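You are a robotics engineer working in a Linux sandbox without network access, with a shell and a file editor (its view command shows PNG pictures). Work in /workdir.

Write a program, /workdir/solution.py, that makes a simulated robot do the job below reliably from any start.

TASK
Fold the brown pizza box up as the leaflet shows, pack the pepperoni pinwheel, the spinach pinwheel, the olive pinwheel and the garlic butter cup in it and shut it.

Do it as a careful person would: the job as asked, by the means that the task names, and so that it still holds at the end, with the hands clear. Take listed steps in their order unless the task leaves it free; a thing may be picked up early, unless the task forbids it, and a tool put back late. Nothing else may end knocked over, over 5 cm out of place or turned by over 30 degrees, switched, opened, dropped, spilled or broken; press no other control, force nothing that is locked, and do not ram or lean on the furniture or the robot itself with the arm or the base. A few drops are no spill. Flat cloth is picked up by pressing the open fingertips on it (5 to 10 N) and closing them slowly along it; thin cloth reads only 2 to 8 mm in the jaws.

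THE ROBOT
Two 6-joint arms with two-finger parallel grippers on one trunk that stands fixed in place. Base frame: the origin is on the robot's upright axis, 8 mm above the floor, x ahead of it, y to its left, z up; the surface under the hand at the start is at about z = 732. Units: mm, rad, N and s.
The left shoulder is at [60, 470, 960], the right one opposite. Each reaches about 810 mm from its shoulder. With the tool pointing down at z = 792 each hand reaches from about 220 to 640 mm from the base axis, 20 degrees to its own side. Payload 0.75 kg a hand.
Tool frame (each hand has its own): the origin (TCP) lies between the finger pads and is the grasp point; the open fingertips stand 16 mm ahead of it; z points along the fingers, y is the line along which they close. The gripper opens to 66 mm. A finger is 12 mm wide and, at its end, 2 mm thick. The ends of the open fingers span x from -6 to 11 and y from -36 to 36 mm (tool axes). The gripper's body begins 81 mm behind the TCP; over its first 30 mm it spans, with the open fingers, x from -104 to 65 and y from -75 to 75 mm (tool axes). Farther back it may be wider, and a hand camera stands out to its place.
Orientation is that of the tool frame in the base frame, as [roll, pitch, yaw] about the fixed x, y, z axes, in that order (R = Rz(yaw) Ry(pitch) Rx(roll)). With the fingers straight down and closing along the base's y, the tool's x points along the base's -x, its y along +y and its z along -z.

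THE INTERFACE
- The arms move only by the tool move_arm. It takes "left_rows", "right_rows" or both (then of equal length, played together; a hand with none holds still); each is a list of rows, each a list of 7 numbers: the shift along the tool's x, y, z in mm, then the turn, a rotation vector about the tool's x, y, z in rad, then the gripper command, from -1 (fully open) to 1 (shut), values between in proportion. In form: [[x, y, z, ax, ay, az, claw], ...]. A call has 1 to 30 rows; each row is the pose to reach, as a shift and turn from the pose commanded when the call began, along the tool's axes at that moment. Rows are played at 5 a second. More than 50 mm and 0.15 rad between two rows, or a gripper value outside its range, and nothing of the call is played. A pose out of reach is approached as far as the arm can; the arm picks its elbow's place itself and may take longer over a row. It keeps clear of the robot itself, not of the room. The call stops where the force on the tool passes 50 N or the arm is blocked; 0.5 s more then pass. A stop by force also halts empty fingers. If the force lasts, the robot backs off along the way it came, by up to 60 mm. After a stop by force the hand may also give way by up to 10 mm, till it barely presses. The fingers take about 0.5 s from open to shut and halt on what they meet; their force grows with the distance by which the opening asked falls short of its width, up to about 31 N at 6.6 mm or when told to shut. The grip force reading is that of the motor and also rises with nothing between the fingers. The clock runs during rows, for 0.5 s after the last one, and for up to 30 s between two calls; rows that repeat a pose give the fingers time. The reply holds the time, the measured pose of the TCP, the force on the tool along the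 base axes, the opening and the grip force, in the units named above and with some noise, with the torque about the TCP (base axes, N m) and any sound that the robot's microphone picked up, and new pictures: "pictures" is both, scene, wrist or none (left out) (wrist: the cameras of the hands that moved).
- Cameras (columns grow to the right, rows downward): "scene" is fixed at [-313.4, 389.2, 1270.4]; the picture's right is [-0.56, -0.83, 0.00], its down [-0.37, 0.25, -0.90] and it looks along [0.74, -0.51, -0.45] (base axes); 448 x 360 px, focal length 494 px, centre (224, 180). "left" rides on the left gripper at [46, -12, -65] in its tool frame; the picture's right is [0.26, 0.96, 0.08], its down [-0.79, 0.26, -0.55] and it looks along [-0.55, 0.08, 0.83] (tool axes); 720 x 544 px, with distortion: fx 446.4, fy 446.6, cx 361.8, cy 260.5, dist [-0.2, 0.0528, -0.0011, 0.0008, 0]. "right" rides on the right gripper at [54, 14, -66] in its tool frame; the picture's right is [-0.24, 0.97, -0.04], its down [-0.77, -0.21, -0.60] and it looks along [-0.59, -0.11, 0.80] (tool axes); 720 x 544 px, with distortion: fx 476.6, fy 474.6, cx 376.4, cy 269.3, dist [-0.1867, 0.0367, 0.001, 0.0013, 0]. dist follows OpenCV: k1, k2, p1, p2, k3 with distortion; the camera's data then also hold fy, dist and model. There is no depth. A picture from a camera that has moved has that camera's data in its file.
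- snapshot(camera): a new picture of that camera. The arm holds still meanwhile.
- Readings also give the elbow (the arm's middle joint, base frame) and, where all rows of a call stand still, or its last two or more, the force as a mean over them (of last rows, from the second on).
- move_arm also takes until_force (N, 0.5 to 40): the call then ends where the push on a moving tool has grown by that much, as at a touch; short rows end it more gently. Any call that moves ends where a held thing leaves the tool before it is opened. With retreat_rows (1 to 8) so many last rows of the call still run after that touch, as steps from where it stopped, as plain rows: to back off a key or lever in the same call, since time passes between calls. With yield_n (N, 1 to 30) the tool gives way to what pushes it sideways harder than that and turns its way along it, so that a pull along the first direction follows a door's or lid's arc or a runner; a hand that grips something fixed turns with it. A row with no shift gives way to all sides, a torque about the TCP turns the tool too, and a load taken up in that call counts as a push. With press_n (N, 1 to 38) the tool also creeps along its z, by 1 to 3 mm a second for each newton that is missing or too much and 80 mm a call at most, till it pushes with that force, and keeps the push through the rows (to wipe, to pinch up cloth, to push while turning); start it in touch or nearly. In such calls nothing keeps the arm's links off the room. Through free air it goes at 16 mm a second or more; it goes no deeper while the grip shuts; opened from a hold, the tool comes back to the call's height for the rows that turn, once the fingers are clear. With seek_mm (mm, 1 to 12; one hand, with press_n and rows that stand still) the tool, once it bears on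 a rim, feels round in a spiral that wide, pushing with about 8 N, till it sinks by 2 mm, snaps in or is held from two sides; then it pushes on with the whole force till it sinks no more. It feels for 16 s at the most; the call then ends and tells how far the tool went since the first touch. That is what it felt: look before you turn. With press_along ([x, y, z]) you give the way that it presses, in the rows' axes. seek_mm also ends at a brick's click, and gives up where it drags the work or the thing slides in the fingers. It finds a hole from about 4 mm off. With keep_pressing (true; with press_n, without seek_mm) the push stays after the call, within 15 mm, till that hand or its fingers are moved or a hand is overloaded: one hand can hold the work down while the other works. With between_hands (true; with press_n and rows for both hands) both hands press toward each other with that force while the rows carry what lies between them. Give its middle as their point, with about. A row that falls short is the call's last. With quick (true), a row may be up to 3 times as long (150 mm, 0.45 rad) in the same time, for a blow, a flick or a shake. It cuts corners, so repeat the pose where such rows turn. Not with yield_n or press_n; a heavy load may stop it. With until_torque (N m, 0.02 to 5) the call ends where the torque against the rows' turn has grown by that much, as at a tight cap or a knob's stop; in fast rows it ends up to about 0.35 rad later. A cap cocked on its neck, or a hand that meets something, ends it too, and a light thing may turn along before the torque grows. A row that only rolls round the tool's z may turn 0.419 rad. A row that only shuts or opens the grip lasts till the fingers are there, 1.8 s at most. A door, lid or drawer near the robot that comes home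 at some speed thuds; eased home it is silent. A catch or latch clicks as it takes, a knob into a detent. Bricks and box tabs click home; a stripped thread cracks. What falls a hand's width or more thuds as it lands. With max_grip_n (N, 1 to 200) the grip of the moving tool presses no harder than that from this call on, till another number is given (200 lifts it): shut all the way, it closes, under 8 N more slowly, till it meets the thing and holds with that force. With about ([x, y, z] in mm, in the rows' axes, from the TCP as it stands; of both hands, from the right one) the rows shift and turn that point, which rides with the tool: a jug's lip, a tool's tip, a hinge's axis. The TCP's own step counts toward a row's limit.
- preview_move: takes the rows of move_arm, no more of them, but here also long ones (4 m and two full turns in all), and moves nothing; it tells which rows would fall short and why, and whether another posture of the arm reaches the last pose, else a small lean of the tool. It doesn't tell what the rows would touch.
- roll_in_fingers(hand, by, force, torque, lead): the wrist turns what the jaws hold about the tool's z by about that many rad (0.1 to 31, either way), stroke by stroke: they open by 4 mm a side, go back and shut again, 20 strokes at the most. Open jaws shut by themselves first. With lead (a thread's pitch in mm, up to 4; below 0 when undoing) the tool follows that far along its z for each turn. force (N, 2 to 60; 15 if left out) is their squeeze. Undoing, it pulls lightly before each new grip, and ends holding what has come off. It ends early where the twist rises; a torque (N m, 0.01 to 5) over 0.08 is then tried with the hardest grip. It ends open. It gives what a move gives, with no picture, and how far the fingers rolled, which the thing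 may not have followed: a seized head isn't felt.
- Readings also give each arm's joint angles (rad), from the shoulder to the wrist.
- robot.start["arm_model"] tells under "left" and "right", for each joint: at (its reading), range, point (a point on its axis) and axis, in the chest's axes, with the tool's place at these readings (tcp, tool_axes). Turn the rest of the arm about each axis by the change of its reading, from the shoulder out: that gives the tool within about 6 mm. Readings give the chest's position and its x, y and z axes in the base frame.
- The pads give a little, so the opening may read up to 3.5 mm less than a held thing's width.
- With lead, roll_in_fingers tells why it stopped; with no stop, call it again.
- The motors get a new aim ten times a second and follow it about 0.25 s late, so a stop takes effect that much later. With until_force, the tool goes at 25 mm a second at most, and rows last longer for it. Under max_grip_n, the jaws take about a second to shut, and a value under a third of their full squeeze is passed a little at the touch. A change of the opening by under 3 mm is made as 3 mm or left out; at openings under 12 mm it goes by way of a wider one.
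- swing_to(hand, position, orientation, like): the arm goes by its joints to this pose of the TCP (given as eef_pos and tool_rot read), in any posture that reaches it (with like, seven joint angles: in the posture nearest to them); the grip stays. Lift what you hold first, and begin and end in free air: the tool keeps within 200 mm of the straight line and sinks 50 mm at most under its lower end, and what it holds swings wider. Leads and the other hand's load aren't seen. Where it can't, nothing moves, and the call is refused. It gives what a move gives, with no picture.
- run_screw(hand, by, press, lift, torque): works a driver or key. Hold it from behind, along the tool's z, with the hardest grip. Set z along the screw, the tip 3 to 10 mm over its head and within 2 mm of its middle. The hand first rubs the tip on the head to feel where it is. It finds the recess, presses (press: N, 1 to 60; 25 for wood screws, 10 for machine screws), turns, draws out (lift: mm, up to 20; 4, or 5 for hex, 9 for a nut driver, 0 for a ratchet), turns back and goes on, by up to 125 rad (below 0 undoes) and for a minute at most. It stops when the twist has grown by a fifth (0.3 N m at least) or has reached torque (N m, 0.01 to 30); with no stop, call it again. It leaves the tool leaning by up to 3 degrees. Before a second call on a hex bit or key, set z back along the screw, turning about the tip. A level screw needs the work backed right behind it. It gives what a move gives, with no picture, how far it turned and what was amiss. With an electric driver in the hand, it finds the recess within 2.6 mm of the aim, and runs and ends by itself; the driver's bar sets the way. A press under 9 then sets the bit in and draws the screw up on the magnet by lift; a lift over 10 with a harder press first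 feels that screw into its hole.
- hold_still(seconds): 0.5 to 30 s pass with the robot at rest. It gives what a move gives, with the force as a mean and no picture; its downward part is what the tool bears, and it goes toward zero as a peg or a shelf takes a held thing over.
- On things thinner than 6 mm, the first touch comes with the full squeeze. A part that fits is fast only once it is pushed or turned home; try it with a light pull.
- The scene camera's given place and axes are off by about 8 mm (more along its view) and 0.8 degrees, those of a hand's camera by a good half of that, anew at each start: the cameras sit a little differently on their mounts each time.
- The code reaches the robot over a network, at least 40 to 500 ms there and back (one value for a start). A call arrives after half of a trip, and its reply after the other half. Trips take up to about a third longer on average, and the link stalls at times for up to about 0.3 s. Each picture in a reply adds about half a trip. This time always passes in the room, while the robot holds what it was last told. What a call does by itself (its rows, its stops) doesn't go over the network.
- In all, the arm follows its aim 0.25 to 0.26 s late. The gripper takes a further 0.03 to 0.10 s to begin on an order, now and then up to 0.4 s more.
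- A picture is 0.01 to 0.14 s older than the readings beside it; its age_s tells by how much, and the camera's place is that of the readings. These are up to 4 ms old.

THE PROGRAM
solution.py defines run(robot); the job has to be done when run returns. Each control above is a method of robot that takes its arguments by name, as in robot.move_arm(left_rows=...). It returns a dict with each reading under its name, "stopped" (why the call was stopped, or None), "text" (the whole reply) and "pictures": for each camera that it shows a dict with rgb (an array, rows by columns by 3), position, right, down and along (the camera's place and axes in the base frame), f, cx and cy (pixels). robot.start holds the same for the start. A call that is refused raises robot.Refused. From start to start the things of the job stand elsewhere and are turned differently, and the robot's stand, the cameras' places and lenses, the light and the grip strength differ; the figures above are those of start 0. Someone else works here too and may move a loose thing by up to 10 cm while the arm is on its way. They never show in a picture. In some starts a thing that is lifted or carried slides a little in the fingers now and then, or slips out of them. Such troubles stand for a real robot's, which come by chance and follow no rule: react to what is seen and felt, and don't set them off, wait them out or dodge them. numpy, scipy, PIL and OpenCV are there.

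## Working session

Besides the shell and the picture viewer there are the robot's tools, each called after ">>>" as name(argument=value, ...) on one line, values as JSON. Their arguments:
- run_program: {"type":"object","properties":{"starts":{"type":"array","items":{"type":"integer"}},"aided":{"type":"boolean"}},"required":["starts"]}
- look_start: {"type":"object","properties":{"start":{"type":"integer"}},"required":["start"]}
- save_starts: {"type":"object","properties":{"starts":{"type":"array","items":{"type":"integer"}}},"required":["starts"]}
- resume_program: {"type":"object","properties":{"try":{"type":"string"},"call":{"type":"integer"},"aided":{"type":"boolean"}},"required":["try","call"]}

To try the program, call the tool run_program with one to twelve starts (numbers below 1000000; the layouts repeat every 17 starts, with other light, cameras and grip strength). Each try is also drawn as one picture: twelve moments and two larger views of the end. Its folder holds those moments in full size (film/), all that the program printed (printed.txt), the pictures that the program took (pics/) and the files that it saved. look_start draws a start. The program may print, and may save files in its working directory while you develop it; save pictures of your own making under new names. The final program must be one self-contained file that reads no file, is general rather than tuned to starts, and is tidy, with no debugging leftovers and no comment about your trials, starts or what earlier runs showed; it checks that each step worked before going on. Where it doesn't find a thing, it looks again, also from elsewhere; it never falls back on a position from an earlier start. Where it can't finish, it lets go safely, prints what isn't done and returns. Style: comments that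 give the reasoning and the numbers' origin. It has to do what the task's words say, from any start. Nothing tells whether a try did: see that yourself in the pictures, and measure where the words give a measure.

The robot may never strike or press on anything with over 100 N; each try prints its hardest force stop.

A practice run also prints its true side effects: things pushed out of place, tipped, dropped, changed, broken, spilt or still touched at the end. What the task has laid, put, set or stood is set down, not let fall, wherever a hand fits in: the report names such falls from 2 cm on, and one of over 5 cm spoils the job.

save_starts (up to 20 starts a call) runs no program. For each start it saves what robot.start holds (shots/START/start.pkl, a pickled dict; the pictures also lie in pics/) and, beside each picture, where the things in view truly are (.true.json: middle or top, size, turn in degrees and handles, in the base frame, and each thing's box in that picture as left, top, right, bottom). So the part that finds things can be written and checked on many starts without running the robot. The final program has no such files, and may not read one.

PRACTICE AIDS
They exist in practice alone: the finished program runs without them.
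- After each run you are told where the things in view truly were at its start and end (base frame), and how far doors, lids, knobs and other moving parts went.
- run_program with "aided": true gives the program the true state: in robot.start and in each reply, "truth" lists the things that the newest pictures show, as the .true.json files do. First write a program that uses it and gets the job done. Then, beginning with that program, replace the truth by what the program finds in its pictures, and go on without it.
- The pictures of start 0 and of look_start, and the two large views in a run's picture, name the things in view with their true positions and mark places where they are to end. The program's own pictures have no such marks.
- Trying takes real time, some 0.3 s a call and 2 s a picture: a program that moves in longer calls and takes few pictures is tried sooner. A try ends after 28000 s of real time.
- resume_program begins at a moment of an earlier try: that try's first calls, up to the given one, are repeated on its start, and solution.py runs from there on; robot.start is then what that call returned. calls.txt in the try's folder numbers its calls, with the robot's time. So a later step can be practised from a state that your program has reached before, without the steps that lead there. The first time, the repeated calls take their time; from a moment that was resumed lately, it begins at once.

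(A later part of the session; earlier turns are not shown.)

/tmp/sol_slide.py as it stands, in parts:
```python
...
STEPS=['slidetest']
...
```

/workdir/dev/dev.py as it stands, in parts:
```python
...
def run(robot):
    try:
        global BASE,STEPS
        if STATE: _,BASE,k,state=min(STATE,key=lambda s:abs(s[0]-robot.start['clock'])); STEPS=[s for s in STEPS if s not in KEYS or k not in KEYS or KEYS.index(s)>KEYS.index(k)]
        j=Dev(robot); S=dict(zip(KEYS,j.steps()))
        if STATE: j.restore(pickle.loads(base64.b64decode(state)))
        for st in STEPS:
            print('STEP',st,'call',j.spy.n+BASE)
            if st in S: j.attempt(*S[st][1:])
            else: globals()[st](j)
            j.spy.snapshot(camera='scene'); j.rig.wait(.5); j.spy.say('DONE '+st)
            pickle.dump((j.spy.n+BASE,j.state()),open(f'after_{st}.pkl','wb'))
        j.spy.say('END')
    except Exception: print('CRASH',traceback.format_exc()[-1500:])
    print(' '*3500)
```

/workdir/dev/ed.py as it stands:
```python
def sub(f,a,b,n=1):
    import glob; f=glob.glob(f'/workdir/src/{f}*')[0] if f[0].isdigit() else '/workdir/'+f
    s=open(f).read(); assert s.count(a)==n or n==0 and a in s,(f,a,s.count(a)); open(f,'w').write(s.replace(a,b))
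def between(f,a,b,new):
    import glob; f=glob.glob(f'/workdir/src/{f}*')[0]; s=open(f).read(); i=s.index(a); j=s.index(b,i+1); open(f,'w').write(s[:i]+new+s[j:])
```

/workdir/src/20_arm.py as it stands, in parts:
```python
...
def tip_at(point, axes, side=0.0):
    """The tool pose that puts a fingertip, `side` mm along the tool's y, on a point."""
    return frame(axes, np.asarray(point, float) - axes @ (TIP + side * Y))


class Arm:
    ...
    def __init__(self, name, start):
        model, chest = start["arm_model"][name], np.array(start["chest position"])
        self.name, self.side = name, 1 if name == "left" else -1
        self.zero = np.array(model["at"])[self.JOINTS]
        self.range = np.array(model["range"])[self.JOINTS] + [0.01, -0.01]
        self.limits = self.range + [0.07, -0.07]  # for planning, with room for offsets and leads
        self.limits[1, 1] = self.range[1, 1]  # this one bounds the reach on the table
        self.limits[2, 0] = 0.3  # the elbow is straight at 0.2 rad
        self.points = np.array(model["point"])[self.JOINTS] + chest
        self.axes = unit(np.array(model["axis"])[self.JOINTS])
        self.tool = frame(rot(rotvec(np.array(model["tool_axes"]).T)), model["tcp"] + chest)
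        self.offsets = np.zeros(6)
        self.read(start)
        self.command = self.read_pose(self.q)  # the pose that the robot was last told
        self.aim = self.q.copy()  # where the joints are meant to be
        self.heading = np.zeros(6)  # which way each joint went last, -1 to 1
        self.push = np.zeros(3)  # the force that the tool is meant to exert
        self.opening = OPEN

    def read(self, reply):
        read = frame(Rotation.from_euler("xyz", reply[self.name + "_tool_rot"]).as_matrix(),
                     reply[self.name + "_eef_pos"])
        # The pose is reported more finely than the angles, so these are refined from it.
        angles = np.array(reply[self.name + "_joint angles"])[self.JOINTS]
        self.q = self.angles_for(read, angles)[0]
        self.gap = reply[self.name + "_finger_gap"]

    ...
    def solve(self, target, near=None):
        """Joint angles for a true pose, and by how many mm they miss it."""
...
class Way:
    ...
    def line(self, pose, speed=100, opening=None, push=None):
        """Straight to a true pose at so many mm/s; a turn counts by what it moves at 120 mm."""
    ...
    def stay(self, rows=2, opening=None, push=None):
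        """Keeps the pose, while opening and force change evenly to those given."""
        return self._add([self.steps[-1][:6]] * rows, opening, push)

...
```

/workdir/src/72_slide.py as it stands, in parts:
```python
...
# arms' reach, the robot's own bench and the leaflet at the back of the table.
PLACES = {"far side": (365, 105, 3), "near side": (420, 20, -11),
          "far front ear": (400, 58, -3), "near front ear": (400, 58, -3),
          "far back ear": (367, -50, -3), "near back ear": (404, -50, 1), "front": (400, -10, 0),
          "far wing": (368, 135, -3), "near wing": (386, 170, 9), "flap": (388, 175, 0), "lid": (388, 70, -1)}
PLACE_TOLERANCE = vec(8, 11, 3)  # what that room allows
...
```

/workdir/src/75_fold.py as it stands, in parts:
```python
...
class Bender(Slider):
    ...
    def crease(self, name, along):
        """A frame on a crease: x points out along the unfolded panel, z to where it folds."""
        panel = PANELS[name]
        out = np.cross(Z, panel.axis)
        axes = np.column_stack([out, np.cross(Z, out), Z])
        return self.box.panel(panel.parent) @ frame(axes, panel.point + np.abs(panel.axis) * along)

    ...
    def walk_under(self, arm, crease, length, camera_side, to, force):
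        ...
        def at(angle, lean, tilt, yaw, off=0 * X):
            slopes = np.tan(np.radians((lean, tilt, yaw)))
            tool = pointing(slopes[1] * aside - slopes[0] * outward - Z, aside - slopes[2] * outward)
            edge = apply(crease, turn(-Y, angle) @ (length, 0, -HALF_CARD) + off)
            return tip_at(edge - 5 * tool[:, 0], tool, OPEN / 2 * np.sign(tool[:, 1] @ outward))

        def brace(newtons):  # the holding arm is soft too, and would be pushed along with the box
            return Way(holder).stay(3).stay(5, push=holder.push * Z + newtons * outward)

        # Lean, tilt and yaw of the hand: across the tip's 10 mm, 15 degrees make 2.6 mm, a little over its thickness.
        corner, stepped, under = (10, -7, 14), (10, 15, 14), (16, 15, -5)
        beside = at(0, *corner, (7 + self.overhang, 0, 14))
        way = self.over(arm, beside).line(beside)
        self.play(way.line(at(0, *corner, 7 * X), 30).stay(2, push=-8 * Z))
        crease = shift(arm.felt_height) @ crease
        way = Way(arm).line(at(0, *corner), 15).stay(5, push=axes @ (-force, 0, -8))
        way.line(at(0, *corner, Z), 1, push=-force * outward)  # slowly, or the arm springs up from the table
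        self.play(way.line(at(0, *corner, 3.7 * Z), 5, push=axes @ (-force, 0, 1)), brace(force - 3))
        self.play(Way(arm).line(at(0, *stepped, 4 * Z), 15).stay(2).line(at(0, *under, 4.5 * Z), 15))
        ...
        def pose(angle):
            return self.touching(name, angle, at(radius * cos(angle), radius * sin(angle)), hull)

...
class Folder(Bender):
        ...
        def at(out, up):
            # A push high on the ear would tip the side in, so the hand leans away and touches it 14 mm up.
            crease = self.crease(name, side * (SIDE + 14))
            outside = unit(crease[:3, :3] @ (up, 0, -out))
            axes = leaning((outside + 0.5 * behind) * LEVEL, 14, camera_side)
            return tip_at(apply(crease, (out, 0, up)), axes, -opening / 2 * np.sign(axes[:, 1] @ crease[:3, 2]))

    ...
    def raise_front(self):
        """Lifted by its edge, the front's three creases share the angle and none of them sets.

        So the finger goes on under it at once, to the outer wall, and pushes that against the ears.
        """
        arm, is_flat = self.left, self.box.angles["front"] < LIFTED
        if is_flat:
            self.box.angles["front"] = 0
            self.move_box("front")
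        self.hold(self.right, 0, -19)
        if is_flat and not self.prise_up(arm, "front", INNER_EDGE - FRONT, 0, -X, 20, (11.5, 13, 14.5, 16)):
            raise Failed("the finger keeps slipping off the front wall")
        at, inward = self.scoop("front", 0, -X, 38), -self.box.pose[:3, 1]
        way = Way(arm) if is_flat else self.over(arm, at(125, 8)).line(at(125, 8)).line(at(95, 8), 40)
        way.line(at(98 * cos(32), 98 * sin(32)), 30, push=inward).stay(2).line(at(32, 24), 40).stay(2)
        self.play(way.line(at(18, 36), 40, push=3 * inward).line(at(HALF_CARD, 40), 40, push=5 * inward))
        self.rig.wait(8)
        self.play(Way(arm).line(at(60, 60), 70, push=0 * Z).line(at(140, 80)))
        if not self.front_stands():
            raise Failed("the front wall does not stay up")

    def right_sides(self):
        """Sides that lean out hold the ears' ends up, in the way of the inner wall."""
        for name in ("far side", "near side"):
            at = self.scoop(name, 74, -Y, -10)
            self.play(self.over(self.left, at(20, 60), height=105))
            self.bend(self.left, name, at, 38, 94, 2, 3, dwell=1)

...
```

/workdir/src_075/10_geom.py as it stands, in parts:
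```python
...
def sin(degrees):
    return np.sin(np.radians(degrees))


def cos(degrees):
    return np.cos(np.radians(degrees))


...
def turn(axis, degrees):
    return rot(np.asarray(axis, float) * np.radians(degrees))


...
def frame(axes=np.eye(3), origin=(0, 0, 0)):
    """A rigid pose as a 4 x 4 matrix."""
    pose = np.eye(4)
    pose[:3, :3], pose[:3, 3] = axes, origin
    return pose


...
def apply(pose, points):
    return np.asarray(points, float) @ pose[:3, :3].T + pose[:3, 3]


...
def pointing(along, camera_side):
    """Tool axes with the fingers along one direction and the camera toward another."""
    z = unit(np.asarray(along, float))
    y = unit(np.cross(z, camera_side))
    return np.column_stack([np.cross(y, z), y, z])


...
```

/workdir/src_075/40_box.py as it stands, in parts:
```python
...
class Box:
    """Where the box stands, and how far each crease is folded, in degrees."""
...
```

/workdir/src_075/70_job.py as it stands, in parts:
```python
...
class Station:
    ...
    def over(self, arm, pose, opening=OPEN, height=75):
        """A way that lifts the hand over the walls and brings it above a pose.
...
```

```bash
cd /workdir && cat > dev/sim2.py <<'E'
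import numpy as np,itertools
d=np.radians
def pol(r,a): return (r*np.cos(d(a)),r*np.sin(d(a)))
def timeline(path):
    # (x,z,lean,speed,fx,fz)
    P=[(*pol(105,a)[:1],pol(105,a)[1]-4,16,6+a/3,-8*np.cos(d(a))-3*np.sin(d(a)),-8*np.sin(d(a))+3*np.cos(d(a))) for a in np.linspace(2.5,20,8)]+path
    T=[0]
    for a,b in zip(P,P[1:]): T.append(T[-1]+max(.2,max(np.hypot(b[0]-a[0],b[1]-a[1]),120*d(abs(b[2]-a[2])))/b[3]))
    return np.array(T),np.array(P)[:,[0,1,2,4,5]]
def sim(cases):
    n=len(cases); TL=[timeline(c[0]) for c in cases]; mu=np.array([c[1] for c in cases]); err=np.array([c[2] for c in cases],float)
    ts=np.arange(0,max(t[-1] for t,_ in TL)+.3,.01)
    C=np.array([[np.interp(ts,t,p[:,k]) for k in range(5)] for t,p in TL]).transpose(2,1,0)
    C[:,:3]+=err.T[None]*np.clip(ts/1.5,0,1)[:,None,None]
    a1=np.full(n,d(2.5)); a2=a1.copy(); r=np.zeros((2,n)); f=C[0,0]+1j*C[0,1]; L1,L2=54,51; dt=4e-4; K=4; S=np.zeros((5,n)); prev=None; hf=np.zeros((2,n)); worst=np.zeros(n); fmax=np.zeros(n); out={}
    th0=np.array([a1,a2-a1])
    for i,c in enumerate(C):
        u=np.exp(1j*d(85-c[2]))
        for _ in range(25):
            e1,e2=np.exp(1j*a1),np.exp(1j*a2); h=L1*e1; F=0; Q1=0; Q2=0; cur=[]
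            cons=[]
            for k,(o,e,L) in enumerate(((0,e1,L1),(h,e2,L2))):
                l=(f-o)/e; pen=(l.imag+1.5)*(l.real>-1.5*k)*(l.real<L+1.5*(1-k))*(l.imag<3)*((k==0)|(L-l.real>l.imag+1.5)); cons.append((k,f,1j*e,e,pen,l.real))
            for k,p in ((1,h+e2*(L2-1.5j)),(0,h-1.5j*np.exp(.5j*(a1+a2)))):
                l=(p-f)/u; pen=-l.imag*(l.real>0)*(l.imag>-6); cons.append((k,p,1j*u,u,pen,-l.real))
            for j,(k,p,nn,tt,pen,s) in enumerate(cons):
                N=K*np.maximum(pen,0); cur.append(s)
                if prev: S[j]=np.clip(S[j]+K*(s-prev[j]),-mu*N,mu*N)
                G=N*nn+S[j]*tt; F=F+G
                if k: Q1=Q1+(np.conj(h)*G).imag; Q2=Q2+(np.conj(p-h)*G).imag
                else: Q1=Q1+(np.conj(p)*G).imag
            prev=cur; th=np.array([a1,a2-a1]); hf=np.clip(hf+2000*(th-th0),-12,12); th0=th
            M=np.array([[172],[86]])*(th-r)+hf
            a1=np.maximum(0,a1+dt*(Q1-M[0]+M[1])/(.004*L1**2)); a2=a2+dt*(Q2-M[1])/(.003*L2**2)
            f=f+dt*(-F+.9*(c[0]+1j*c[1]-f)+c[3]+1j*c[4])/.06
        thr=d(np.array([[13],[26]])); r+=np.maximum(.6*th-r,0)*(th>thr)*.01/4; r=np.maximum(r,.5*(th-1.3*thr))
        worst=np.maximum(worst,np.degrees(th[1]))
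        if ts[i]>TL[0][0][7]+1.5: fmax=np.maximum(fmax,abs(F))
        if abs(ts[i]-TL[0][0][7])<.006: out['prise']=np.degrees(th).round()
    return np.degrees(th).round(),worst.round(),out['prise'],fmax.round()
def end(l=38): return [(32,24,l,40,-1,0),(32,24,l,40,-1,0),(18,36,38,40,-3,0),(1.5,40,38,40,-5,0)]
V={'old':[(*pol(98,32),38,30,-1,0)]*2+end(),
 'low38':[(*pol(100,32),38,40,-1,0),(50,10,38,50,-1,0),(42,10,38,50,-1,0)]+end(),
 'low48':[(*pol(100,28),48,50,-1,0),(55,10,48,50,-1,0),(42,10,48,50,-1,0)]+end(48),
 'mid48':[(*pol(100,28),48,50,-1,0),(42,14,48,50,-1,0)]+end(48),
 'mid38':[(*pol(100,32),38,50,-1,0),(42,12,38,50,-1,0)]+end(38),
 'old48':[(*pol(98,32),48,50,-1,0)]*2+end(48),
 'mid55':[(*pol(100,24),55,50,-1,0),(42,12,55,50,-1,0)]+end(48)}
if __name__=='__main__':
    MU=(.9,1.2,1.4,1.7,2.2); E=[(0,0,0),(-3,4,-4),(3,-3,3),(-3,-3,-4)]
    cases=[(v,m,e) for v in V.values() for m in MU for e in E]
    th,w,p,fm=sim(cases); i=0
    for k in V:
        print(k)
        for m in MU:
            print('  mu',m,' | '.join(f'{p[0,j]:.0f}/{p[1,j]:.0f} max{w[j]:.0f} end {th[0,j]:.0f}/{th[1,j]:.0f} {fm[j]:.0f}N' for j in range(i,i+len(E)))); i+=len(E)
E
time python3 dev/sim2.py
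```

```text
old
  mu 0.9 5/34 max35 end 90/15 5N | 4/41 max126 end 63/120 5N | 7/25 max27 end 85/10 6N | 0/42 max46 end 93/18 9N
  mu 1.2 5/34 max129 end 56/127 5N | 4/41 max128 end 52/123 4N | 7/25 max29 end 85/11 6N | 0/42 max136 end 53/133 6N
  mu 1.4 5/34 max130 end 50/129 5N | 4/41 max130 end 47/125 5N | 7/25 max131 end 56/130 6N | 0/42 max137 end 51/133 6N
  mu 1.7 5/34 max131 end 45/130 7N | 4/41 max130 end 44/126 6N | 7/25 max132 end 48/132 6N | 0/42 max137 end 50/133 7N
  mu 2.2 5/34 max132 end 42/131 8N | 4/41 max131 end 42/127 7N | 7/25 max134 end 42/133 9N | 0/42 max137 end 47/134 8N
low38
  mu 0.9 5/34 max35 end 90/13 5N | 4/41 max41 end 94/18 5N | 7/25 max26 end 85/2 5N | 0/42 max45 end 93/16 6N
  mu 1.2 5/34 max35 end 90/13 5N | 4/41 max41 end 94/18 7N | 7/25 max26 end 85/2 6N | 0/42 max45 end 93/17 13N
  mu 1.4 5/34 max35 end 90/13 8N | 4/41 max120 end 75/114 8N | 7/25 max26 end 85/2 6N | 0/42 max133 end 74/130 12N
  mu 1.7 5/34 max35 end 90/14 12N | 4/41 max125 end 65/119 10N | 7/25 max26 end 86/2 7N | 0/42 max134 end 72/130 12N
  mu 2.2 5/34 max127 end 63/126 13N | 4/41 max126 end 62/120 11N | 7/25 max29 end 86/4 8N | 0/42 max135 end 68/131 14N
low48
  mu 0.9 5/34 max34 end 90/12 5N | 4/41 max41 end 94/18 5N | 7/25 max25 end 85/2 6N | 0/42 max44 end 93/15 5N
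  mu 1.2 5/34 max34 end 90/12 5N | 4/41 max41 end 94/18 6N | 7/25 max25 end 85/2 6N | 0/42 max44 end 93/16 5N
  mu 1.4 5/34 max34 end 90/12 5N | 4/41 max81 end 86/80 15N | 7/25 max25 end 85/2 6N | 0/42 max131 end 87/131 13N
  mu 1.7 5/34 max34 end 91/16 17N | 4/41 max125 end 67/119 10N | 7/25 max25 end 85/2 7N | 0/42 max132 end 75/129 13N
  mu 2.2 5/34 max126 end 65/125 13N | 4/41 max126 end 64/120 11N | 7/25 max25 end 86/2 8N | 0/42 max134 end 72/130 14N
mid48
  mu 0.9 5/34 max34 end 90/12 5N | 4/41 max41 end 94/18 5N | 7/25 max25 end 85/2 6N | 0/42 max44 end 93/15 5N
  mu 1.2 5/34 max34 end 90/13 6N | 4/41 max125 end 64/120 6N | 7/25 max25 end 85/2 6N | 0/42 max131 end 76/129 10N
  mu 1.4 5/34 max123 end 72/122 9N | 4/41 max127 end 59/121 8N | 7/25 max25 end 85/2 6N | 0/42 max135 end 66/131 9N
  mu 1.7 5/34 max128 end 59/127 10N | 4/41 max127 end 58/122 9N | 7/25 max25 end 86/2 7N | 0/42 max135 end 64/131 10N
  mu 2.2 5/34 max129 end 56/128 11N | 4/41 max128 end 55/123 10N | 7/25 max117 end 73/117 16N | 0/42 max136 end 61/132 12N
mid38
  mu 0.9 5/34 max34 end 90/12 5N | 4/41 max41 end 94/17 5N | 7/25 max26 end 85/2 5N | 0/42 max45 end 93/15 5N
  mu 1.2 5/34 max34 end 90/12 8N | 4/41 max125 end 66/119 7N | 7/25 max26 end 86/2 6N | 0/42 max135 end 68/131 9N
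  mu 1.4 5/34 max124 end 70/124 8N | 4/41 max126 end 61/121 8N | 7/25 max26 end 86/2 6N | 0/42 max135 end 66/131 10N
  mu 1.7 5/34 max128 end 60/127 11N | 4/41 max127 end 59/121 9N | 7/25 max26 end 86/6 7N | 0/42 max135 end 64/131 11N
  mu 2.2 5/34 max129 end 57/128 12N | 4/41 max128 end 56/122 11N | 7/25 max27 end 86/7 9N | 0/42 max136 end 61/132 12N
old48
  mu 0.9 5/34 max35 end 90/14 5N | 4/41 max125 end 64/119 5N | 7/25 max27 end 85/9 6N | 0/42 max45 end 93/16 6N
  mu 1.2 5/34 max128 end 57/127 5N | 4/41 max128 end 53/123 4N | 7/25 max28 end 85/10 6N | 0/42 max136 end 54/133 5N
  mu 1.4 5/34 max130 end 51/129 5N | 4/41 max130 end 47/125 5N | 7/25 max130 end 58/130 7N | 0/42 max137 end 51/133 6N
  mu 1.7 5/34 max131 end 45/130 7N | 4/41 max130 end 44/126 6N | 7/25 max132 end 49/132 6N | 0/42 max137 end 50/133 7N
  mu 2.2 5/34 max132 end 42/131 8N | 4/41 max131 end 42/127 7N | 7/25 max134 end 42/133 9N | 0/42 max137 end 47/134 8N
mid55
  mu 0.9 5/34 max34 end 90/13 5N | 4/41 max41 end 94/18 5N | 7/25 max25 end 85/2 6N | 0/42 max43 end 93/14 5N
  mu 1.2 5/34 max34 end 90/13 5N | 4/41 max123 end 70/117 7N | 7/25 max25 end 85/2 6N | 0/42 max43 end 93/16 7N
  mu 1.4 5/34 max34 end 90/14 9N | 4/41 max126 end 62/120 8N | 7/25 max25 end 85/2 6N | 0/42 max133 end 73/130 9N
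  mu 1.7 5/34 max128 end 61/126 10N | 4/41 max127 end 60/121 9N | 7/25 max25 end 85/2 7N | 0/42 max135 end 66/131 11N
  mu 2.2 5/34 max128 end 58/127 12N | 4/41 max127 end 57/122 10N | 7/25 max25 end 85/2 10N | 0/42 max135 end 63/131 12N
real	0m2.774s
user	0m2.816s
sys	0m0.020s
```

```bash
cd /workdir && python3 - <<'E'
import re
s=open('dev/sim2.py').read()
s=s.replace("def timeline(path):","def timeline(path):\n    fe,path=path[0],path[1:]").replace("-8*np.cos(d(a))","-np.interp(a,(2.5,20),(8,fe))*np.cos(d(a))").replace("-8*np.sin(d(a))","-np.interp(a,(2.5,20),(8,fe))*np.sin(d(a))")
s=s[:s.index('def end(')]+'''
def path(fe,l,first,low,deep,z):
    return [fe,(*pol(*first),l,50,-1,0),(*low,l,50,-1,0),(deep,z,l,50,-1,0),(deep-2,24,l,40,-1,0),(18,36,38,40,-3,0),(1.5,40,38,40,-5,0)]
K=[(fe,l,first,low,deep,z) for fe in (8,3) for l in (38,48) for first in ((100,30),(102,24)) for low,deep,z in (((55,10),40,10),((60,6),32,7),((45,8),30,8))]
MU=(.9,1.2,1.4,1.6,1.9,2.3,3); E=[(0,0,0),(-3,4,-4),(3,-3,3),(-3,-3,-4),(3,4,4),(-6,4,0)]
th,w,p,fm=sim([(path(*k),m,e) for k in K for m in MU for e in E])
ok=((th[0]>75)&(th[1]<40)).reshape(len(K),len(MU),len(E)); fm=fm.reshape(ok.shape)
for k,o,f in zip(K,ok,fm): print(k,'max mu',[([0]+list(MU))[int(np.cumprod(c).sum())] for c in o.T],f[2].max())
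'''
open('dev/sim2.py','w').write(s)
E
time python3 dev/sim2.py
```

```text
(8, 38, (100, 30), (55, 10), 40, 10) max mu [1.9, 1.4, 2.3, 1.4, 2.3, 0.9] 13.0
(8, 38, (100, 30), (60, 6), 32, 7) max mu [1.9, 1.9, 1.9, 1.9, 2.3, 1.2] 17.0
(8, 38, (100, 30), (45, 8), 30, 8) max mu [1.6, 0.9, 2.3, 1.2, 2.3, 0.9] 12.0
(8, 38, (102, 24), (55, 10), 40, 10) max mu [1.9, 1.2, 1.9, 1.4, 0, 1.2] 14.0
(8, 38, (102, 24), (60, 6), 32, 7) max mu [1.9, 1.9, 1.9, 1.9, 0, 1.4] 18.0
(8, 38, (102, 24), (45, 8), 30, 8) max mu [1.4, 1.2, 1.9, 1.4, 0, 0.9] 18.0
(8, 48, (100, 30), (55, 10), 40, 10) max mu [1.6, 1.2, 2.3, 1.2, 2.3, 0.9] 16.0
(8, 48, (100, 30), (60, 6), 32, 7) max mu [1.9, 1.6, 2.3, 1.6, 3, 1.2] 14.0
(8, 48, (100, 30), (45, 8), 30, 8) max mu [1.6, 0.9, 2.3, 1.2, 2.3, 0.9] 12.0
(8, 48, (102, 24), (55, 10), 40, 10) max mu [1.9, 1.4, 3, 1.4, 0, 1.2] 16.0
(8, 48, (102, 24), (60, 6), 32, 7) max mu [2.3, 1.6, 2.3, 2.3, 0, 1.2] 18.0
(8, 48, (102, 24), (45, 8), 30, 8) max mu [1.9, 1.2, 3, 1.4, 0, 0.9] 10.0
(3, 38, (100, 30), (55, 10), 40, 10) max mu [2.3, 1.9, 2.3, 1.9, 2.3, 1.2] 15.0
(3, 38, (100, 30), (60, 6), 32, 7) max mu [2.3, 1.9, 2.3, 1.9, 2.3, 1.6] 15.0
(3, 38, (100, 30), (45, 8), 30, 8) max mu [2.3, 1.6, 2.3, 1.4, 2.3, 0.9] 17.0
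(3, 38, (102, 24), (55, 10), 40, 10) max mu [1.9, 1.6, 2.3, 1.6, 0, 1.2] 12.0
(3, 38, (102, 24), (60, 6), 32, 7) max mu [1.9, 1.9, 2.3, 1.9, 2.3, 1.6] 16.0
(3, 38, (102, 24), (45, 8), 30, 8) max mu [1.9, 1.4, 1.9, 1.4, 0, 1.2] 19.0
(3, 48, (100, 30), (55, 10), 40, 10) max mu [2.3, 2.3, 3, 1.4, 3, 1.2] 16.0
(3, 48, (100, 30), (60, 6), 32, 7) max mu [2.3, 2.3, 3, 1.9, 3, 1.4] 10.0
(3, 48, (100, 30), (45, 8), 30, 8) max mu [2.3, 1.9, 3, 1.4, 3, 0.9] 9.0
(3, 48, (102, 24), (55, 10), 40, 10) max mu [3, 2.3, 3, 2.3, 0, 1.2] 9.0
(3, 48, (102, 24), (60, 6), 32, 7) max mu [3, 2.3, 3, 2.3, 3, 1.4] 10.0
(3, 48, (102, 24), (45, 8), 30, 8) max mu [3, 1.9, 3, 1.6, 0, 1.2] 9.0
real	0m4.904s
user	0m4.952s
sys	0m0.048s
```

```bash
cd /workdir && python3 - <<'E'
s=open('dev/sim2.py').read()
s=s.replace("np.interp(a,(2.5,20),(8,fe))","8").replace("np.linspace(2.5,20,8)","np.linspace(2.5,fe,8)")
s=s.replace("for fe in (8,3) for l in (38,48) for first in ((100,30),(102,24)) for low,deep,z in (((55,10),40,10),((60,6),32,7),((45,8),30,8))","for fe in (20,14) for l in (38,44) for first in ((100,30),(98,32),(100,36)) for low,deep,z in (((60,7),32,8),((75,7),36,8))").replace("pol(*first),l,50","pol(*first),l,35")
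open('dev/sim2.py','w').write(s)
E
time python3 dev/sim2.py
```

```text
(20, 38, (100, 30), (60, 7), 32, 8) max mu [1.9, 1.6, 2.3, 1.9, 2.3, 1.2] 17.0
(20, 38, (100, 30), (75, 7), 36, 8) max mu [1.6, 1.4, 1.9, 1.6, 1.9, 1.4] 15.0
(20, 38, (98, 32), (60, 7), 32, 8) max mu [1.9, 1.6, 2.3, 1.4, 2.3, 0.9] 17.0
(20, 38, (98, 32), (75, 7), 36, 8) max mu [1.6, 1.6, 1.9, 1.6, 1.9, 1.4] 16.0
(20, 38, (100, 36), (60, 7), 32, 8) max mu [1.9, 1.6, 1.9, 1.4, 2.3, 1.2] 16.0
(20, 38, (100, 36), (75, 7), 36, 8) max mu [1.9, 1.6, 1.9, 1.6, 1.9, 1.6] 15.0
(20, 44, (100, 30), (60, 7), 32, 8) max mu [1.9, 1.4, 2.3, 1.6, 3, 1.2] 17.0
(20, 44, (100, 30), (75, 7), 36, 8) max mu [1.9, 1.4, 2.3, 1.9, 2.3, 1.4] 14.0
(20, 44, (98, 32), (60, 7), 32, 8) max mu [1.9, 1.4, 2.3, 1.4, 2.3, 0.9] 17.0
(20, 44, (98, 32), (75, 7), 36, 8) max mu [1.9, 1.6, 2.3, 1.9, 2.3, 1.4] 14.0
(20, 44, (100, 36), (60, 7), 32, 8) max mu [1.6, 1.4, 1.9, 1.4, 2.3, 1.2] 16.0
(20, 44, (100, 36), (75, 7), 36, 8) max mu [1.9, 1.6, 2.3, 1.6, 2.3, 1.6] 14.0
(14, 38, (100, 30), (60, 7), 32, 8) max mu [1.9, 1.9, 2.3, 1.9, 2.3, 1.2] 17.0
(14, 38, (100, 30), (75, 7), 36, 8) max mu [1.6, 1.6, 1.9, 1.6, 1.9, 1.6] 15.0
(14, 38, (98, 32), (60, 7), 32, 8) max mu [1.9, 1.6, 2.3, 1.4, 2.3, 1.2] 17.0
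(14, 38, (98, 32), (75, 7), 36, 8) max mu [1.6, 1.6, 1.9, 1.6, 1.9, 1.6] 15.0
(14, 38, (100, 36), (60, 7), 32, 8) max mu [1.9, 1.6, 2.3, 1.4, 2.3, 1.2] 16.0
(14, 38, (100, 36), (75, 7), 36, 8) max mu [1.9, 1.6, 1.9, 1.6, 1.9, 1.6] 14.0
(14, 44, (100, 30), (60, 7), 32, 8) max mu [2.3, 1.6, 2.3, 1.6, 3, 1.2] 15.0
(14, 44, (100, 30), (75, 7), 36, 8) max mu [1.9, 1.6, 2.3, 1.9, 2.3, 1.6] 13.0
(14, 44, (98, 32), (60, 7), 32, 8) max mu [1.9, 1.4, 2.3, 1.4, 2.3, 1.2] 15.0
(14, 44, (98, 32), (75, 7), 36, 8) max mu [1.9, 1.6, 2.3, 1.9, 2.3, 1.4] 13.0
(14, 44, (100, 36), (60, 7), 32, 8) max mu [1.9, 1.6, 2.3, 1.4, 2.3, 1.2] 16.0
(14, 44, (100, 36), (75, 7), 36, 8) max mu [1.9, 1.9, 2.3, 1.6, 2.3, 1.6] 12.0
real	0m5.113s
user	0m5.160s
sys	0m0.052s
```

```bash
cd /workdir && python3 - <<'E'
exec(open('/workdir/dev/ed.py').read())
sub('75','''0, -X, 20, (11.5, 13, 14.5, 16))''','''0, -X, 17, (11, 12.5, 14, 15.5))''')
sub('75','''        way.line(at(98 * cos(32), 98 * sin(32)), 30, push=inward).stay(2).line(at(32, 24), 40).stay(2)
''','''        way.line(at(99 * cos(32), 99 * sin(32)), 35, push=inward)
        # The tip goes in low, while the edge rides up the finger; dragged along the inner wall, it would curl that over.
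        for out, up in ((68, 7), (34, 8), (30, 24)):
            way.line(at(out, up), 50).stay(1)
''')
E
awk 'length>120{print FILENAME": "FNR}' src/*.py; ./mk centre-open,shut && ./win 2>&1 | cut -c1-200
```

```text
src/75_fold.py: 196
fside 365.0 105.0 3 [(19, 'l:walk_under'), (81, 'r:hold'), (75, 'l:walk_under')] best 365.0 105.0 3 [19, 81, 75]
    joint (0.12, 1, 'l:walk_under', 1, -1, -1)
nside 420.0 20.0 -11 [(82, 'r:hold'), (23, 'l:raise_panel'), (45, 'r:hold')] best 420.0 20.0 -11 [82, 23, 45]
    joint (0.0, 5, 'l:walk_under', -1, -1, 1)
ffe 400.0 58.0 -3 [(20, 'l:bend'), (97, 'r:hold'), (87, 'l:bend')] best 400.0 58.0 -3 [20, 97, 87]
    joint (0.14, 1, 'l:bend', 1, -1, -1)
nfe 400.0 58.0 -3 [(62, 'r:hold'), (19, 'l:bend'), (49, 'r:hold')] best 400.0 58.0 -3 [62, 19, 49]
    joint (0.14, 5, 'l:bend', -1, -1, 1)
fbe 367.0 -50.0 -3 [(64, 'r:bend'), (81, 'l:hold'), (22, 'r:bend')] best 367.0 -50.0 -3 [64, 81, 22]
    joint (0.33, 1, 'r:bend', 1, 1, 1)
nbe 404.0 -50.0 1 [(53, 'l:hold'), (16, 'r:bend'), (45, 'l:hold')] best 404.0 -50.0 1 [53, 16, 45]
    joint (0.12, 5, 'r:bend', -1, 1, -1)
front 400.0 -10.0 0 [(88, 'l:walk_under'), (99, 'l:prise_up'), (69, 'r:hold')] best 400.0 -10.0 0 [88, 99, 69]
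    joint (0.36, 1, 'l:walk_under', 1, -1, -1)
roll 400.0 -10.0 0 [(14, 'l:right_sides'), (15, 'r:lock_tabs'), (32, 'l:bend')] best 400.0 -10.0 0 [14, 15, 32]
    joint (0.13, 1, 'l:roll_over', 1, -1, -1)
back 368.0 135.0 -3 [(18, 'r:raise_back'), (80, 'r:raise_back'), (53, 'r:walk_under')] best 368.0 135.0 -3 [18, 80, 53]
    joint (0.41, 1, 'r:raise_back', 1, 1, 1)
fwing 368.0 135.0 -3 [(14, 'r:walk_under'), (67, 'l:hold'), (10, 'r:walk_under')] best 368.0 135.0 -3 [14, 67, 10]
    joint (0.09, 1, 'r:walk_under', 1, 1, 1)
nwing 386.0 170.0 9 [(57, 'l:hold'), (17, 'r:raise_panel'), (40, 'l:hold')] best 386.0 170.0 9 [57, 17, 40]
    joint (0.0, 5, 'r:walk_under', -1, -1, -1)
flap 388.0 175.0 0 [(81, 'l:hold'), (72, 'r:bend'), (22, 'r:walk_under')] best 388.0 175.0 0 [81, 72, 22]
    joint (0.31, 1, 'l:hold', 1, -1, 1)
open 388.0 70.0 -1 [(52, 'r:raise_back'), (97, 'r:prise_up'), (28, 'r:walk_under')] best 388.0 70.0 -1 [52, 97, 28]
    joint (0.48, 1, 'l:hold', 1, -1, -1)
shut 388.0 70.0 -1 [(69, 'r:shut'), (103, 'l:shut'), (90, 'r:shut')] best 388.0 70.0 -1 [69, 103, 90]
    joint (0.36, 1, 'r:shut', 1, 1, 1)
```

```bash
cd /workdir && grep -h SURVEY runs/07[45]*/printed.txt | awk 'NR%2==0' | sed 's/  */ /g' | cut -d']' -f3- | head -16; python3 - <<'E'
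exec(open('/workdir/dev/ed.py').read())
sub('75','''        # The tip goes in low, while the edge rides up the finger; dragged along the inner wall, it would curl that over.
''','''        # The tip goes in low while the edge rides up the finger; dragged along the inner wall, it would curl it over.
''')
sub('72','(420, 20, -11)','(422, 20, -14)')
sub('72','(386, 170, 9)','(377, 170, 11)')
E
./mk centre-open,shut && ./win -b 2>&1 | grep -A1 -E "^n(side|wing)" | cut -c1-200
```

```text
 [ 38.1 4.7 -8.3 -79.9 -24.1 7.8] [-29.3 14.9 -13.7 40.8 32. 23. ]
 [ -1.5 11.7 -10.3 1.5 12.3 33.7] [-11.8 -7.5 4.7 39.7 6.2 -47.9]
 [-16.3 1.6 -2.5 31.3 33.5 -35.5] [ 3.6 -1. 2.3 12.8 -8.9 99.8]
 [-17.6 0.8 -11.1 49.6 15. -24.9] [-13.8 -4.9 -6.5 36.4 17.7 1. ]
 [ -1.3 3.9 -10.6 20.8 5.2 7.6] [ 1.4 0.8 5.3 -24.7 4.7 -84.4]
 [ 28.2 -0.9 -5. -52.2 -41.6 -34.2] [-40.9 -7.2 -9.5 105.5 20.1 -28.3]
 [ 6.2 7.7 -11. -25.6 0.7 6.7] [ 7.4 -5.4 -0.1 -17.7 -11.9 -10.8]
 [ 13.9 8. -16.1 -36.4 -11.2 -24.8] [-14.4 7.5 -11. 7.1 19.3 -59.8]
 [ 36.9 14.6 -12.1 -88.2 -8.8 80.4] [-17.9 3.1 -2.4 39.1 24.6 31.7]
 [-0.8 11.2 -9.8 1.2 12.5 34.6] [-11.4 -8.7 6.1 39.5 6.3 -46.6]
 [-10. 4.1 -1.1 13.2 6.6 24.1] [-13.8 -4.7 0.5 62. -12.1 10.5]
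 [ -1.9 1.8 0.5 7.6 8.1 -18.5] [ 17.7 -4.7 -2.4 -45.4 24.1 8.1]
 [ 38.6 4.8 -9.6 -79.6 -23.9 10.4] [-29.6 15.5 -15.7 40.2 34.5 21.6]
 [ 9.4 7.7 -2. -54.4 -1.2 12.3] [ 16.7 12.1 -10.4 -28.6 -30.6 -36.2]
 [ 20.1 8.8 -11.8 -57.2 10.3 -6.9] [ 1.1 1.6 -7.5 -11.9 16.6 33.8]
 [ -1.6 5.4 -11.5 19.6 5.8 4.6] [ 1.6 1.4 3.7 -24.3 5.2 -83.8]
nside 422.0 20.0 -14 [(85, 'r:hold'), (26, 'l:raise_panel'), (44, 'r:hold')] best 427.0 20.0 -19 [89, 41, 42]
    joint (0.06, 5, 'l:walk_under', -1, -1, 1)
--
nwing 377.0 170.0 11 [(62, 'l:hold'), (18, 'r:raise_panel'), (42, 'l:hold')] best 367.0 170.0 16 [67, 35, 38]
    joint (0.0, 5, 'r:walk_under', -1, -1, -1)
```

```bash
cd /workdir && cat > dev/t_roll.py <<'E'
import sys
src=open('/workdir/mock').read(); exec(src[:src.index('for st in STEPS:')])
for arm,name,L,al,cs,pls in ((j.left,'near side',50.5,45,-Y,[(420,20,-11),(416,20,-16),(420,60,-11),(416,80,-16),(420,-20,-11)]),(j.right,'near wing',42,-262,Y,[(386,170,9),(360,170,14),(386,120,9),(386,80,9),(370,100,12),(386,200,9)])):
    print(name,arm.range[5].round(2).tolist()); arm.limits[5]=(-9,9)
    for pl in pls:
        j.box=Box(frame(turn(Z,pl[2]),(pl[0],pl[1],740))); crease=j.crease(name,al); outward,aside=crease[:3,0],j.box.pose[:3,:3]@cs; o=[]
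        for lean,tilt,yaw in ((10,0,14),(10,-7,14),(10,15,14),(16,15,-5),(10,7,-14),(10,-15,-14),(16,-15,5),(12,0,0)):
            s=np.tan(np.radians((lean,tilt,yaw))); tool=pointing(s[1]*aside-s[0]*outward-Z,aside-s[2]*outward)
            q,m=arm.solve(tip_at(apply(crease,(L+7,0,0))-5*tool[:,0],tool,33*np.sign(tool[:,1]@outward))); o.append(f'{q[5]:.2f}')
        print(pl,*o)
E
python3 dev/t_roll.py
```

```text
near side [-3.04, 3.04]
(420, 20, -11) 2.81 2.90 2.33 2.29 2.20 2.47 2.95 2.63
(416, 20, -16) 2.69 2.81 2.12 2.00 2.05 2.40 2.89 2.51
(420, 60, -11) 2.78 2.89 2.15 2.13 2.13 2.47 2.97 2.61
(416, 80, -16) 2.63 2.79 1.82 1.59 1.92 2.41 2.92 2.47
(420, -20, -11) 2.83 2.91 2.46 2.38 2.24 2.46 2.92 2.64
near wing [-3.04, 3.04]
(386, 170, 9) 2.81 2.91 2.30 2.27 2.19 2.47 2.96 2.63
(360, 170, 14) 2.70 2.82 2.11 2.00 2.06 2.41 2.90 2.53
(386, 120, 9) 2.76 2.89 2.04 2.00 2.09 2.48 2.98 2.60
(386, 80, 9) 2.71 2.87 1.77 1.56 1.99 2.48 3.00 2.56
(370, 100, 12) 2.67 2.83 1.80 1.58 1.95 2.44 2.96 2.51
(386, 200, 9) 2.83 2.91 2.41 2.36 2.23 2.47 2.94 2.65
```

```bash
cd /workdir && python3 - <<'E'
exec(open('/workdir/dev/ed.py').read())
sub('72','(422, 20, -14)','(420, 20, -11)')
sub('72','(377, 170, 11)','(386, 170, 9)')
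sub('20','''        self.limits[2, 0] = 0.3  # the elbow is straight at 0.2 rad
''','''        self.limits[2, 0] = 0.3  # the elbow is straight at 0.2 rad
        self.limits[5] = self.range[5]  # the roll needs hardly any lead
''')
sub('75','(10, -7, 14), (10, 15, 14)','(10, -6, 14), (10, 15, 14)')
E
./mk all 075_137 fbe 075_140 back 075_138 fwing 075_164 nbe
```

```text
resume runs/075_start137 359
resume runs/075_start140 498
resume runs/075_start138 575
resume runs/075_start164 420
```

>>> resume_program(try="075_start164", call=420, aided=true)

```text
start 164: the program ran to its end; ended at 2278 s after 467 calls; force stops 3, the hardest at 53 N; side effects: side order lid is still touched; side order flap is still touched; side order right side is still touched; picture: runs/078_start164/film.png
truly, at the start (base frame, mm): brown pizza box middle [291.0, -163.0, 732.0], turned -179.0 degrees; pepperoni pinwheel middle [449.0, 191.0, 740.0], turned 29.0 degrees; brown pizza box inside top [292.0, -164.0, 733.0], turned -179.0 degrees; spinach pinwheel middle [525.0, 41.0, 740.0], turned -83.0 degrees; olive pinwheel middle [384.0, 157.0, 740.0], turned -150.0 degrees; garlic butter cup middle [243.0, 131.0, 741.0], turned -52.0 degrees; brown pizza box left side middle [409.0, -161.0, 732.0], turned to 0.0 degrees (shut 90.0, open 0.0); brown pizza box left back ear middle [410.0, -283.0, 732.0], turned to 0.0 degrees (shut 90.0, open 0.0); brown pizza box left front ear middle [407.0, -39.0, 732.0], turned to -0.0 degrees (shut 90.0, open 0.0); pizza box leaflet middle [611.0, -264.0, 863.0], turned -87.0 degrees; brown pizza box back wall middle [293.0, -285.0, 732.0], turned to -0.0 degrees (shut 90.0, open 0.0); brown pizza box front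 wall middle [290.0, -40.0, 732.0], turned to -0.0 degrees (shut 90.0, open 0.0); brown pizza box wall top middle [290.0, -11.0, 732.0], turned to -0.0 degrees (shut 90.0, open 0.0); brown pizza box inner wall middle [290.0, 17.0, 732.0], turned to 0.0 degrees (shut 90.0, open 0.0); brown pizza box right side middle [174.0, -164.0, 732.0], turned to 0.0 degrees (shut 90.0, open 0.0); brown pizza box left lid wing middle [401.0, -404.0, 732.0], turned to 0.0 degrees (shut 90.0, open 0.0)
truly, at the end (base frame, mm): brown pizza box middle [437.0, 187.0, 732.0], turned 165.0 degrees; pepperoni pinwheel middle [447.0, 133.0, 743.0], turned 18.0 degrees; brown pizza box inside top [437.0, 185.0, 733.0], turned 165.0 degrees; spinach pinwheel middle [401.0, 206.0, 743.0], turned -93.0 degrees; olive pinwheel middle [389.0, 155.0, 743.0], turned -130.0 degrees; garlic butter cup middle [463.0, 193.0, 744.0], turned -47.0 degrees; brown pizza box lid flap middle [410.0, 87.0, 970.0], turned to 82.3 degrees (shut 90.0, open 0.0); brown pizza box right side middle [348.0, 211.0, 758.0], turned to 89.1 degrees (shut 90.0, open 0.0); brown pizza box right back ear middle [352.0, 124.0, 758.0], turned to 110.7 degrees (shut 90.0, open 0.0); brown pizza box lid middle [408.0, 81.0, 874.0], turned to -10.0 degrees (shut 90.0, open 0.0); brown pizza box back wall middle [412.0, 94.0, 758.0], turned to 91.2 degrees (shut 90.0, open 0.0); brown pizza box right front ear middle [401.0, 293.0, 758.0], turned to 89.6 degrees (shut 90.0, open 0.0); brown pizza box left lid wing middle [498.0, 76.0, 880.0], turned to 86.7 degrees (shut 90.0, open 0.0); brown pizza box inner wall middle [461.0, 273.0, 758.0], turned to 89.3 degrees (shut 90.0, open 0.0); brown pizza box wall top middle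 [462.0, 277.0, 783.0], turned to 89.8 degrees (shut 90.0, open 0.0); brown pizza box right lid wing middle [326.0, 123.0, 880.0], turned to 81.7 degrees (shut 90.0, open 0.0)
truly, parts that move: brown pizza box left side turns from 90 (shut) to 0 (open) degrees: 0 at the start, 0 to 144.7 on the way, 89.6 at the end; brown pizza box left back ear turns from 90 (shut) to 0 (open) degrees: 0 at the start, -23.6 to 158 on the way, 93.3 at the end; brown pizza box left front ear turns from 90 (shut) to 0 (open) degrees: -0 at the start, -23.6 to 147.9 on the way, 89.6 at the end; brown pizza box back wall turns from 90 (shut) to 0 (open) degrees: -0 at the start, -0 to 91.4 on the way, 91.2 at the end; brown pizza box front wall turns from 90 (shut) to 0 (open) degrees: -0 at the start, -0.1 to 90.7 on the way, 89.7 at the end; brown pizza box wall top turns from 90 (shut) to 0 (open) degrees: -0 at the start, -0.1 to 97.4 on the way, 89.8 at the end; brown pizza box inner wall turns from 90 (shut) to 0 (open) degrees: 0 at the start, 0 to 110.2 on the way, 89.3 at the end; brown pizza box right side turns from 90 (shut) to 0 (open) degrees: 0 at the start, 0 to 145.9 on the way, 89.1 at the end
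```

```bash
cd /workdir; ./sm 078; ./lg 078_164 'STEP shut' 'zzz' 230 | head -60
```

```text
== runs/078_start164 [862 2189s] DONE pack | 387 66 732 yaw 0  front=89 top=91 inner=88 back?36 lid=8 flap=71 fS?89 fFE?90 fBE?93 fW=87 nS=89 nFE=90 nBE=90 nW=80
STEP shut call 862
TROUBLE 870 stopped in row 9 (left hand): the force on the tool passed its limit at 53 N  [('shut', 1592), ('lplay', 1940), ('play', 400), ('_call', 340)]
TROUBLE 879 stopped in row 17 (right hand): the force on the tool passed its limit at 50 N  [('shut', 1583), ('lplay', 1940), ('play', 400), ('_call', 340)]
CRASH Traceback (most recent call last):
<run_path>.Failed: stopped in row 26 (right hand): the force on the tool passed its limit at 50 N 
STEP shut call 862
[864 2198s] P shut:1571 l[-1 106 39] d[-0.8 2 0] F[-4 2 2] g65.5/0.1 | 387 67 732 yaw 0 front=89 top=91 inner=88 lid=8 flap=71 fS=89 fBE=93 nS=89 nFE=90 nBE=90
[865 2204s] P shut:1573 r[-0 -357 140] d[-0 0.8 0] F[1 0 3] g65.9/0.1 | fW=87 nW=80
[867 2216s] P shut:1583 r[13 -75 72] d[12.5 -4.2 21.4] F[-16 -31 25] g65.1/0.1 | 396 75 732 yaw 2 front=90 back=91 lid=40 fBE=111 nFE=91 nBE=111 nW=79
[868 2221s] P shut:1588 l[-3 77 84] d[-2.6 -2.6 1.9] F[-4 3 2] g65.5/0.2 r[13 -71 72] d[13.3 0.4 21.4] F[-5 -17 18] g65.9/0.0 | 398 81 732 yaw 1 front=89 top=90 inner=89 fBE=115 nFE=90 nBE=115
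[869 2226s] P shut:1589 r[14 -67 76] d[13.9 2.3 30.6] F[-9 -23 25] g65.5/0.1 l[-3 82 63] d[-2.7 -3.5 3.5] F[1 -1 2] g65.5/0.2 | 399 87 732 yaw 1
 # 870 ['stopped in row 9 (left hand): the force on the tool passed its limit at 53 N (the readings are from after the stop); the commanded pose is now the measured one']
[870 2228s] P shut:1592 l[-1 110 55] d[-0.5 6.3 16] F[-4 7 10] g65.9/1.5 r[14 -68 76] d[14.4 1.5 31.3] F[-5 -7 7] g65.9/0.1 | front=91 inner=90 fBE=114 nFE=91 nBE=114
TROUBLE 870 stopped in row 9 (left hand): the force on the tool passed its limit at 53 N (the readings are from after the stop); the commanded pose is now the measured one [('attempt', 1849), ('shut', 1592), ('lplay', 1940), ('pla
[873 2231s] P let_go:1000 l[-1 110 55] d[0 -0.2 0] F[-6 3 6] g65.9/1.0 r[14 -68 77] d[0.1 -0.3 0.4] F[-4 -7 2] g65.5/0.0 | front=90 fBE=108 nBE=108
[874 2233s] P let_go:1005 l[0 164 112] d[0.6 -0.2 -1.4] F[6 -3 -4] g65.5/0.1 | front=89 fBE=106 nFE=90 nBE=106
[875 2236s] P let_go:1005 r[13 -107 147] d[0.9 -0.3 -0.1] F[7 7 -2] g65.9/0.0 | 398 89 732 yaw 0 back=71 lid=26 fBE=94
[876 2240s] P let_go:1006 l[-39 263 183] d[-0.6 -1.3 2] F[1 -0 -4] g65.5/0.0 r[-36 -396 180] d[1.4 0.2 -0.7] F[6 3 -1] g65.9/0.0 | lid=19
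[877 2246s] P shut:1571 l[5 104 55] d[4.9 0.1 16.3] F[-14 17 29] g65.5/0.6 | 404 84 732 yaw 1 front=91 top=91 inner=88 back=43 nBE=94
[878 2252s] P shut:1573 r[3 41 176] d[3 1.8 39.4] F[-12 -22 20] g65.9/0.1 | 410 100 732 yaw 1 front=90 top=92 inner=87 lid=50 fS=90 nW=77
 # 879 ['stopped in row 17 (right hand): the force on the tool passed its limit at 50 N (the readings are from after the stop); the commanded pose is now the measured one']
[879 2255s] P shut:1583 r[6 -7 174] d[5.5 64.7 122.9] F[-4 -5 2] g65.9/0.0 | 410 101 732 yaw 1 front=89 top=90 inner=90 lid=60 flap=89 nW=82
TROUBLE 879 stopped in row 17 (right hand): the force on the tool passed its limit at 50 N (the readings are from after the stop); the commanded pose is now the measured one [('attempt', 1849), ('shut', 1583), ('lplay', 1940), ('p
[882 2258s] P let_go:1000 l[5 99 43] d[0.6 -0.6 0.1] F[-5 2 4] g65.5/0.0 r[5 -6 174] d[-0.1 0.1 0.8] F[-0 1 -2] g65.9/0.1 | flap=85
[883 2261s] P let_go:1005 l[3 153 102] d[-0.3 -0.4 -0.4] F[4 -2 -4] g65.5/0.1
[884 2263s] P let_go:1005 r[-1 -63 228] d[0.2 1.3 -0.7] F[7 6 -1] g65.9/0.0 | lid=35 flap=71
[885 2267s] P let_go:1006 l[-37 264 180] d[1.1 -0.2 -0.7] F[1 0 -4] g65.5/0.0 r[-38 -396 181] d[-0.4 0.2 0.1] F[7 3 -1] g65.9/0.1 | lid=20 flap=68
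[886 2273s] P shut:1571 l[1 103 45] d[1.2 -0.7 6.3] F[-4 4 10] g65.5/0.3 | front=90 inner=89 back=30 fBE=93
 # 887 ['stopped in row 26 (right hand): the force on the tool passed its limit at 50 N (the readings are from after the stop); the commanded pose is now the measured one']
[887 2278s] P shut:1573 r[23 30 210] d[22.7 -9 73.6] F[2 3 8] g66.3/0.7 | 437 187 732 yaw -15 back=91 lid=-10 flap=82 nBE=111
CRASH Traceback (most recent call last):
 File "solution.py", line 1965, in run
 if st in S: j.attempt(*S[st][1:])
 ~~~~~~~~~^^^^^^^^^^^^
 File "solution.py", line 1855, in attempt
 return action()
 File "solution.py", line 1573, in shut
 self.play(self.away(arm, shift(50 * Z - 20 * forward) @ behind).line(behind).stay(2), max_grip_n=FULL_GRIP)
 ~~~~~~~~~^^^^^^^^^^^^^^^^^^^^^^^^^^^^^^^^^^^^^^^^^^^^^^^^^^^^^^^^^^^^^^^^^^^^^^^^^^^^^^^^^^^^^^^^^^^^^^^^^^
 File "solution.py", line 1940, in lplay
 try: return s.rig.play(*ways,**k)
 ~~~~~~~~~~^^^^^^^^^^^
 File "solution.py", line 400, in play
 stopped_at = self._call(self.robot.move_arm, **call, **options)
 File "solution.py", line 340, in _call
 raise Failed(stop or "a pose was out of reach")
<run_path>.Failed: stopped in row 26 (right hand): the force on the tool passed its limit at 50 N (the readings are from after the stop); the commanded pose is now the measured one
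```

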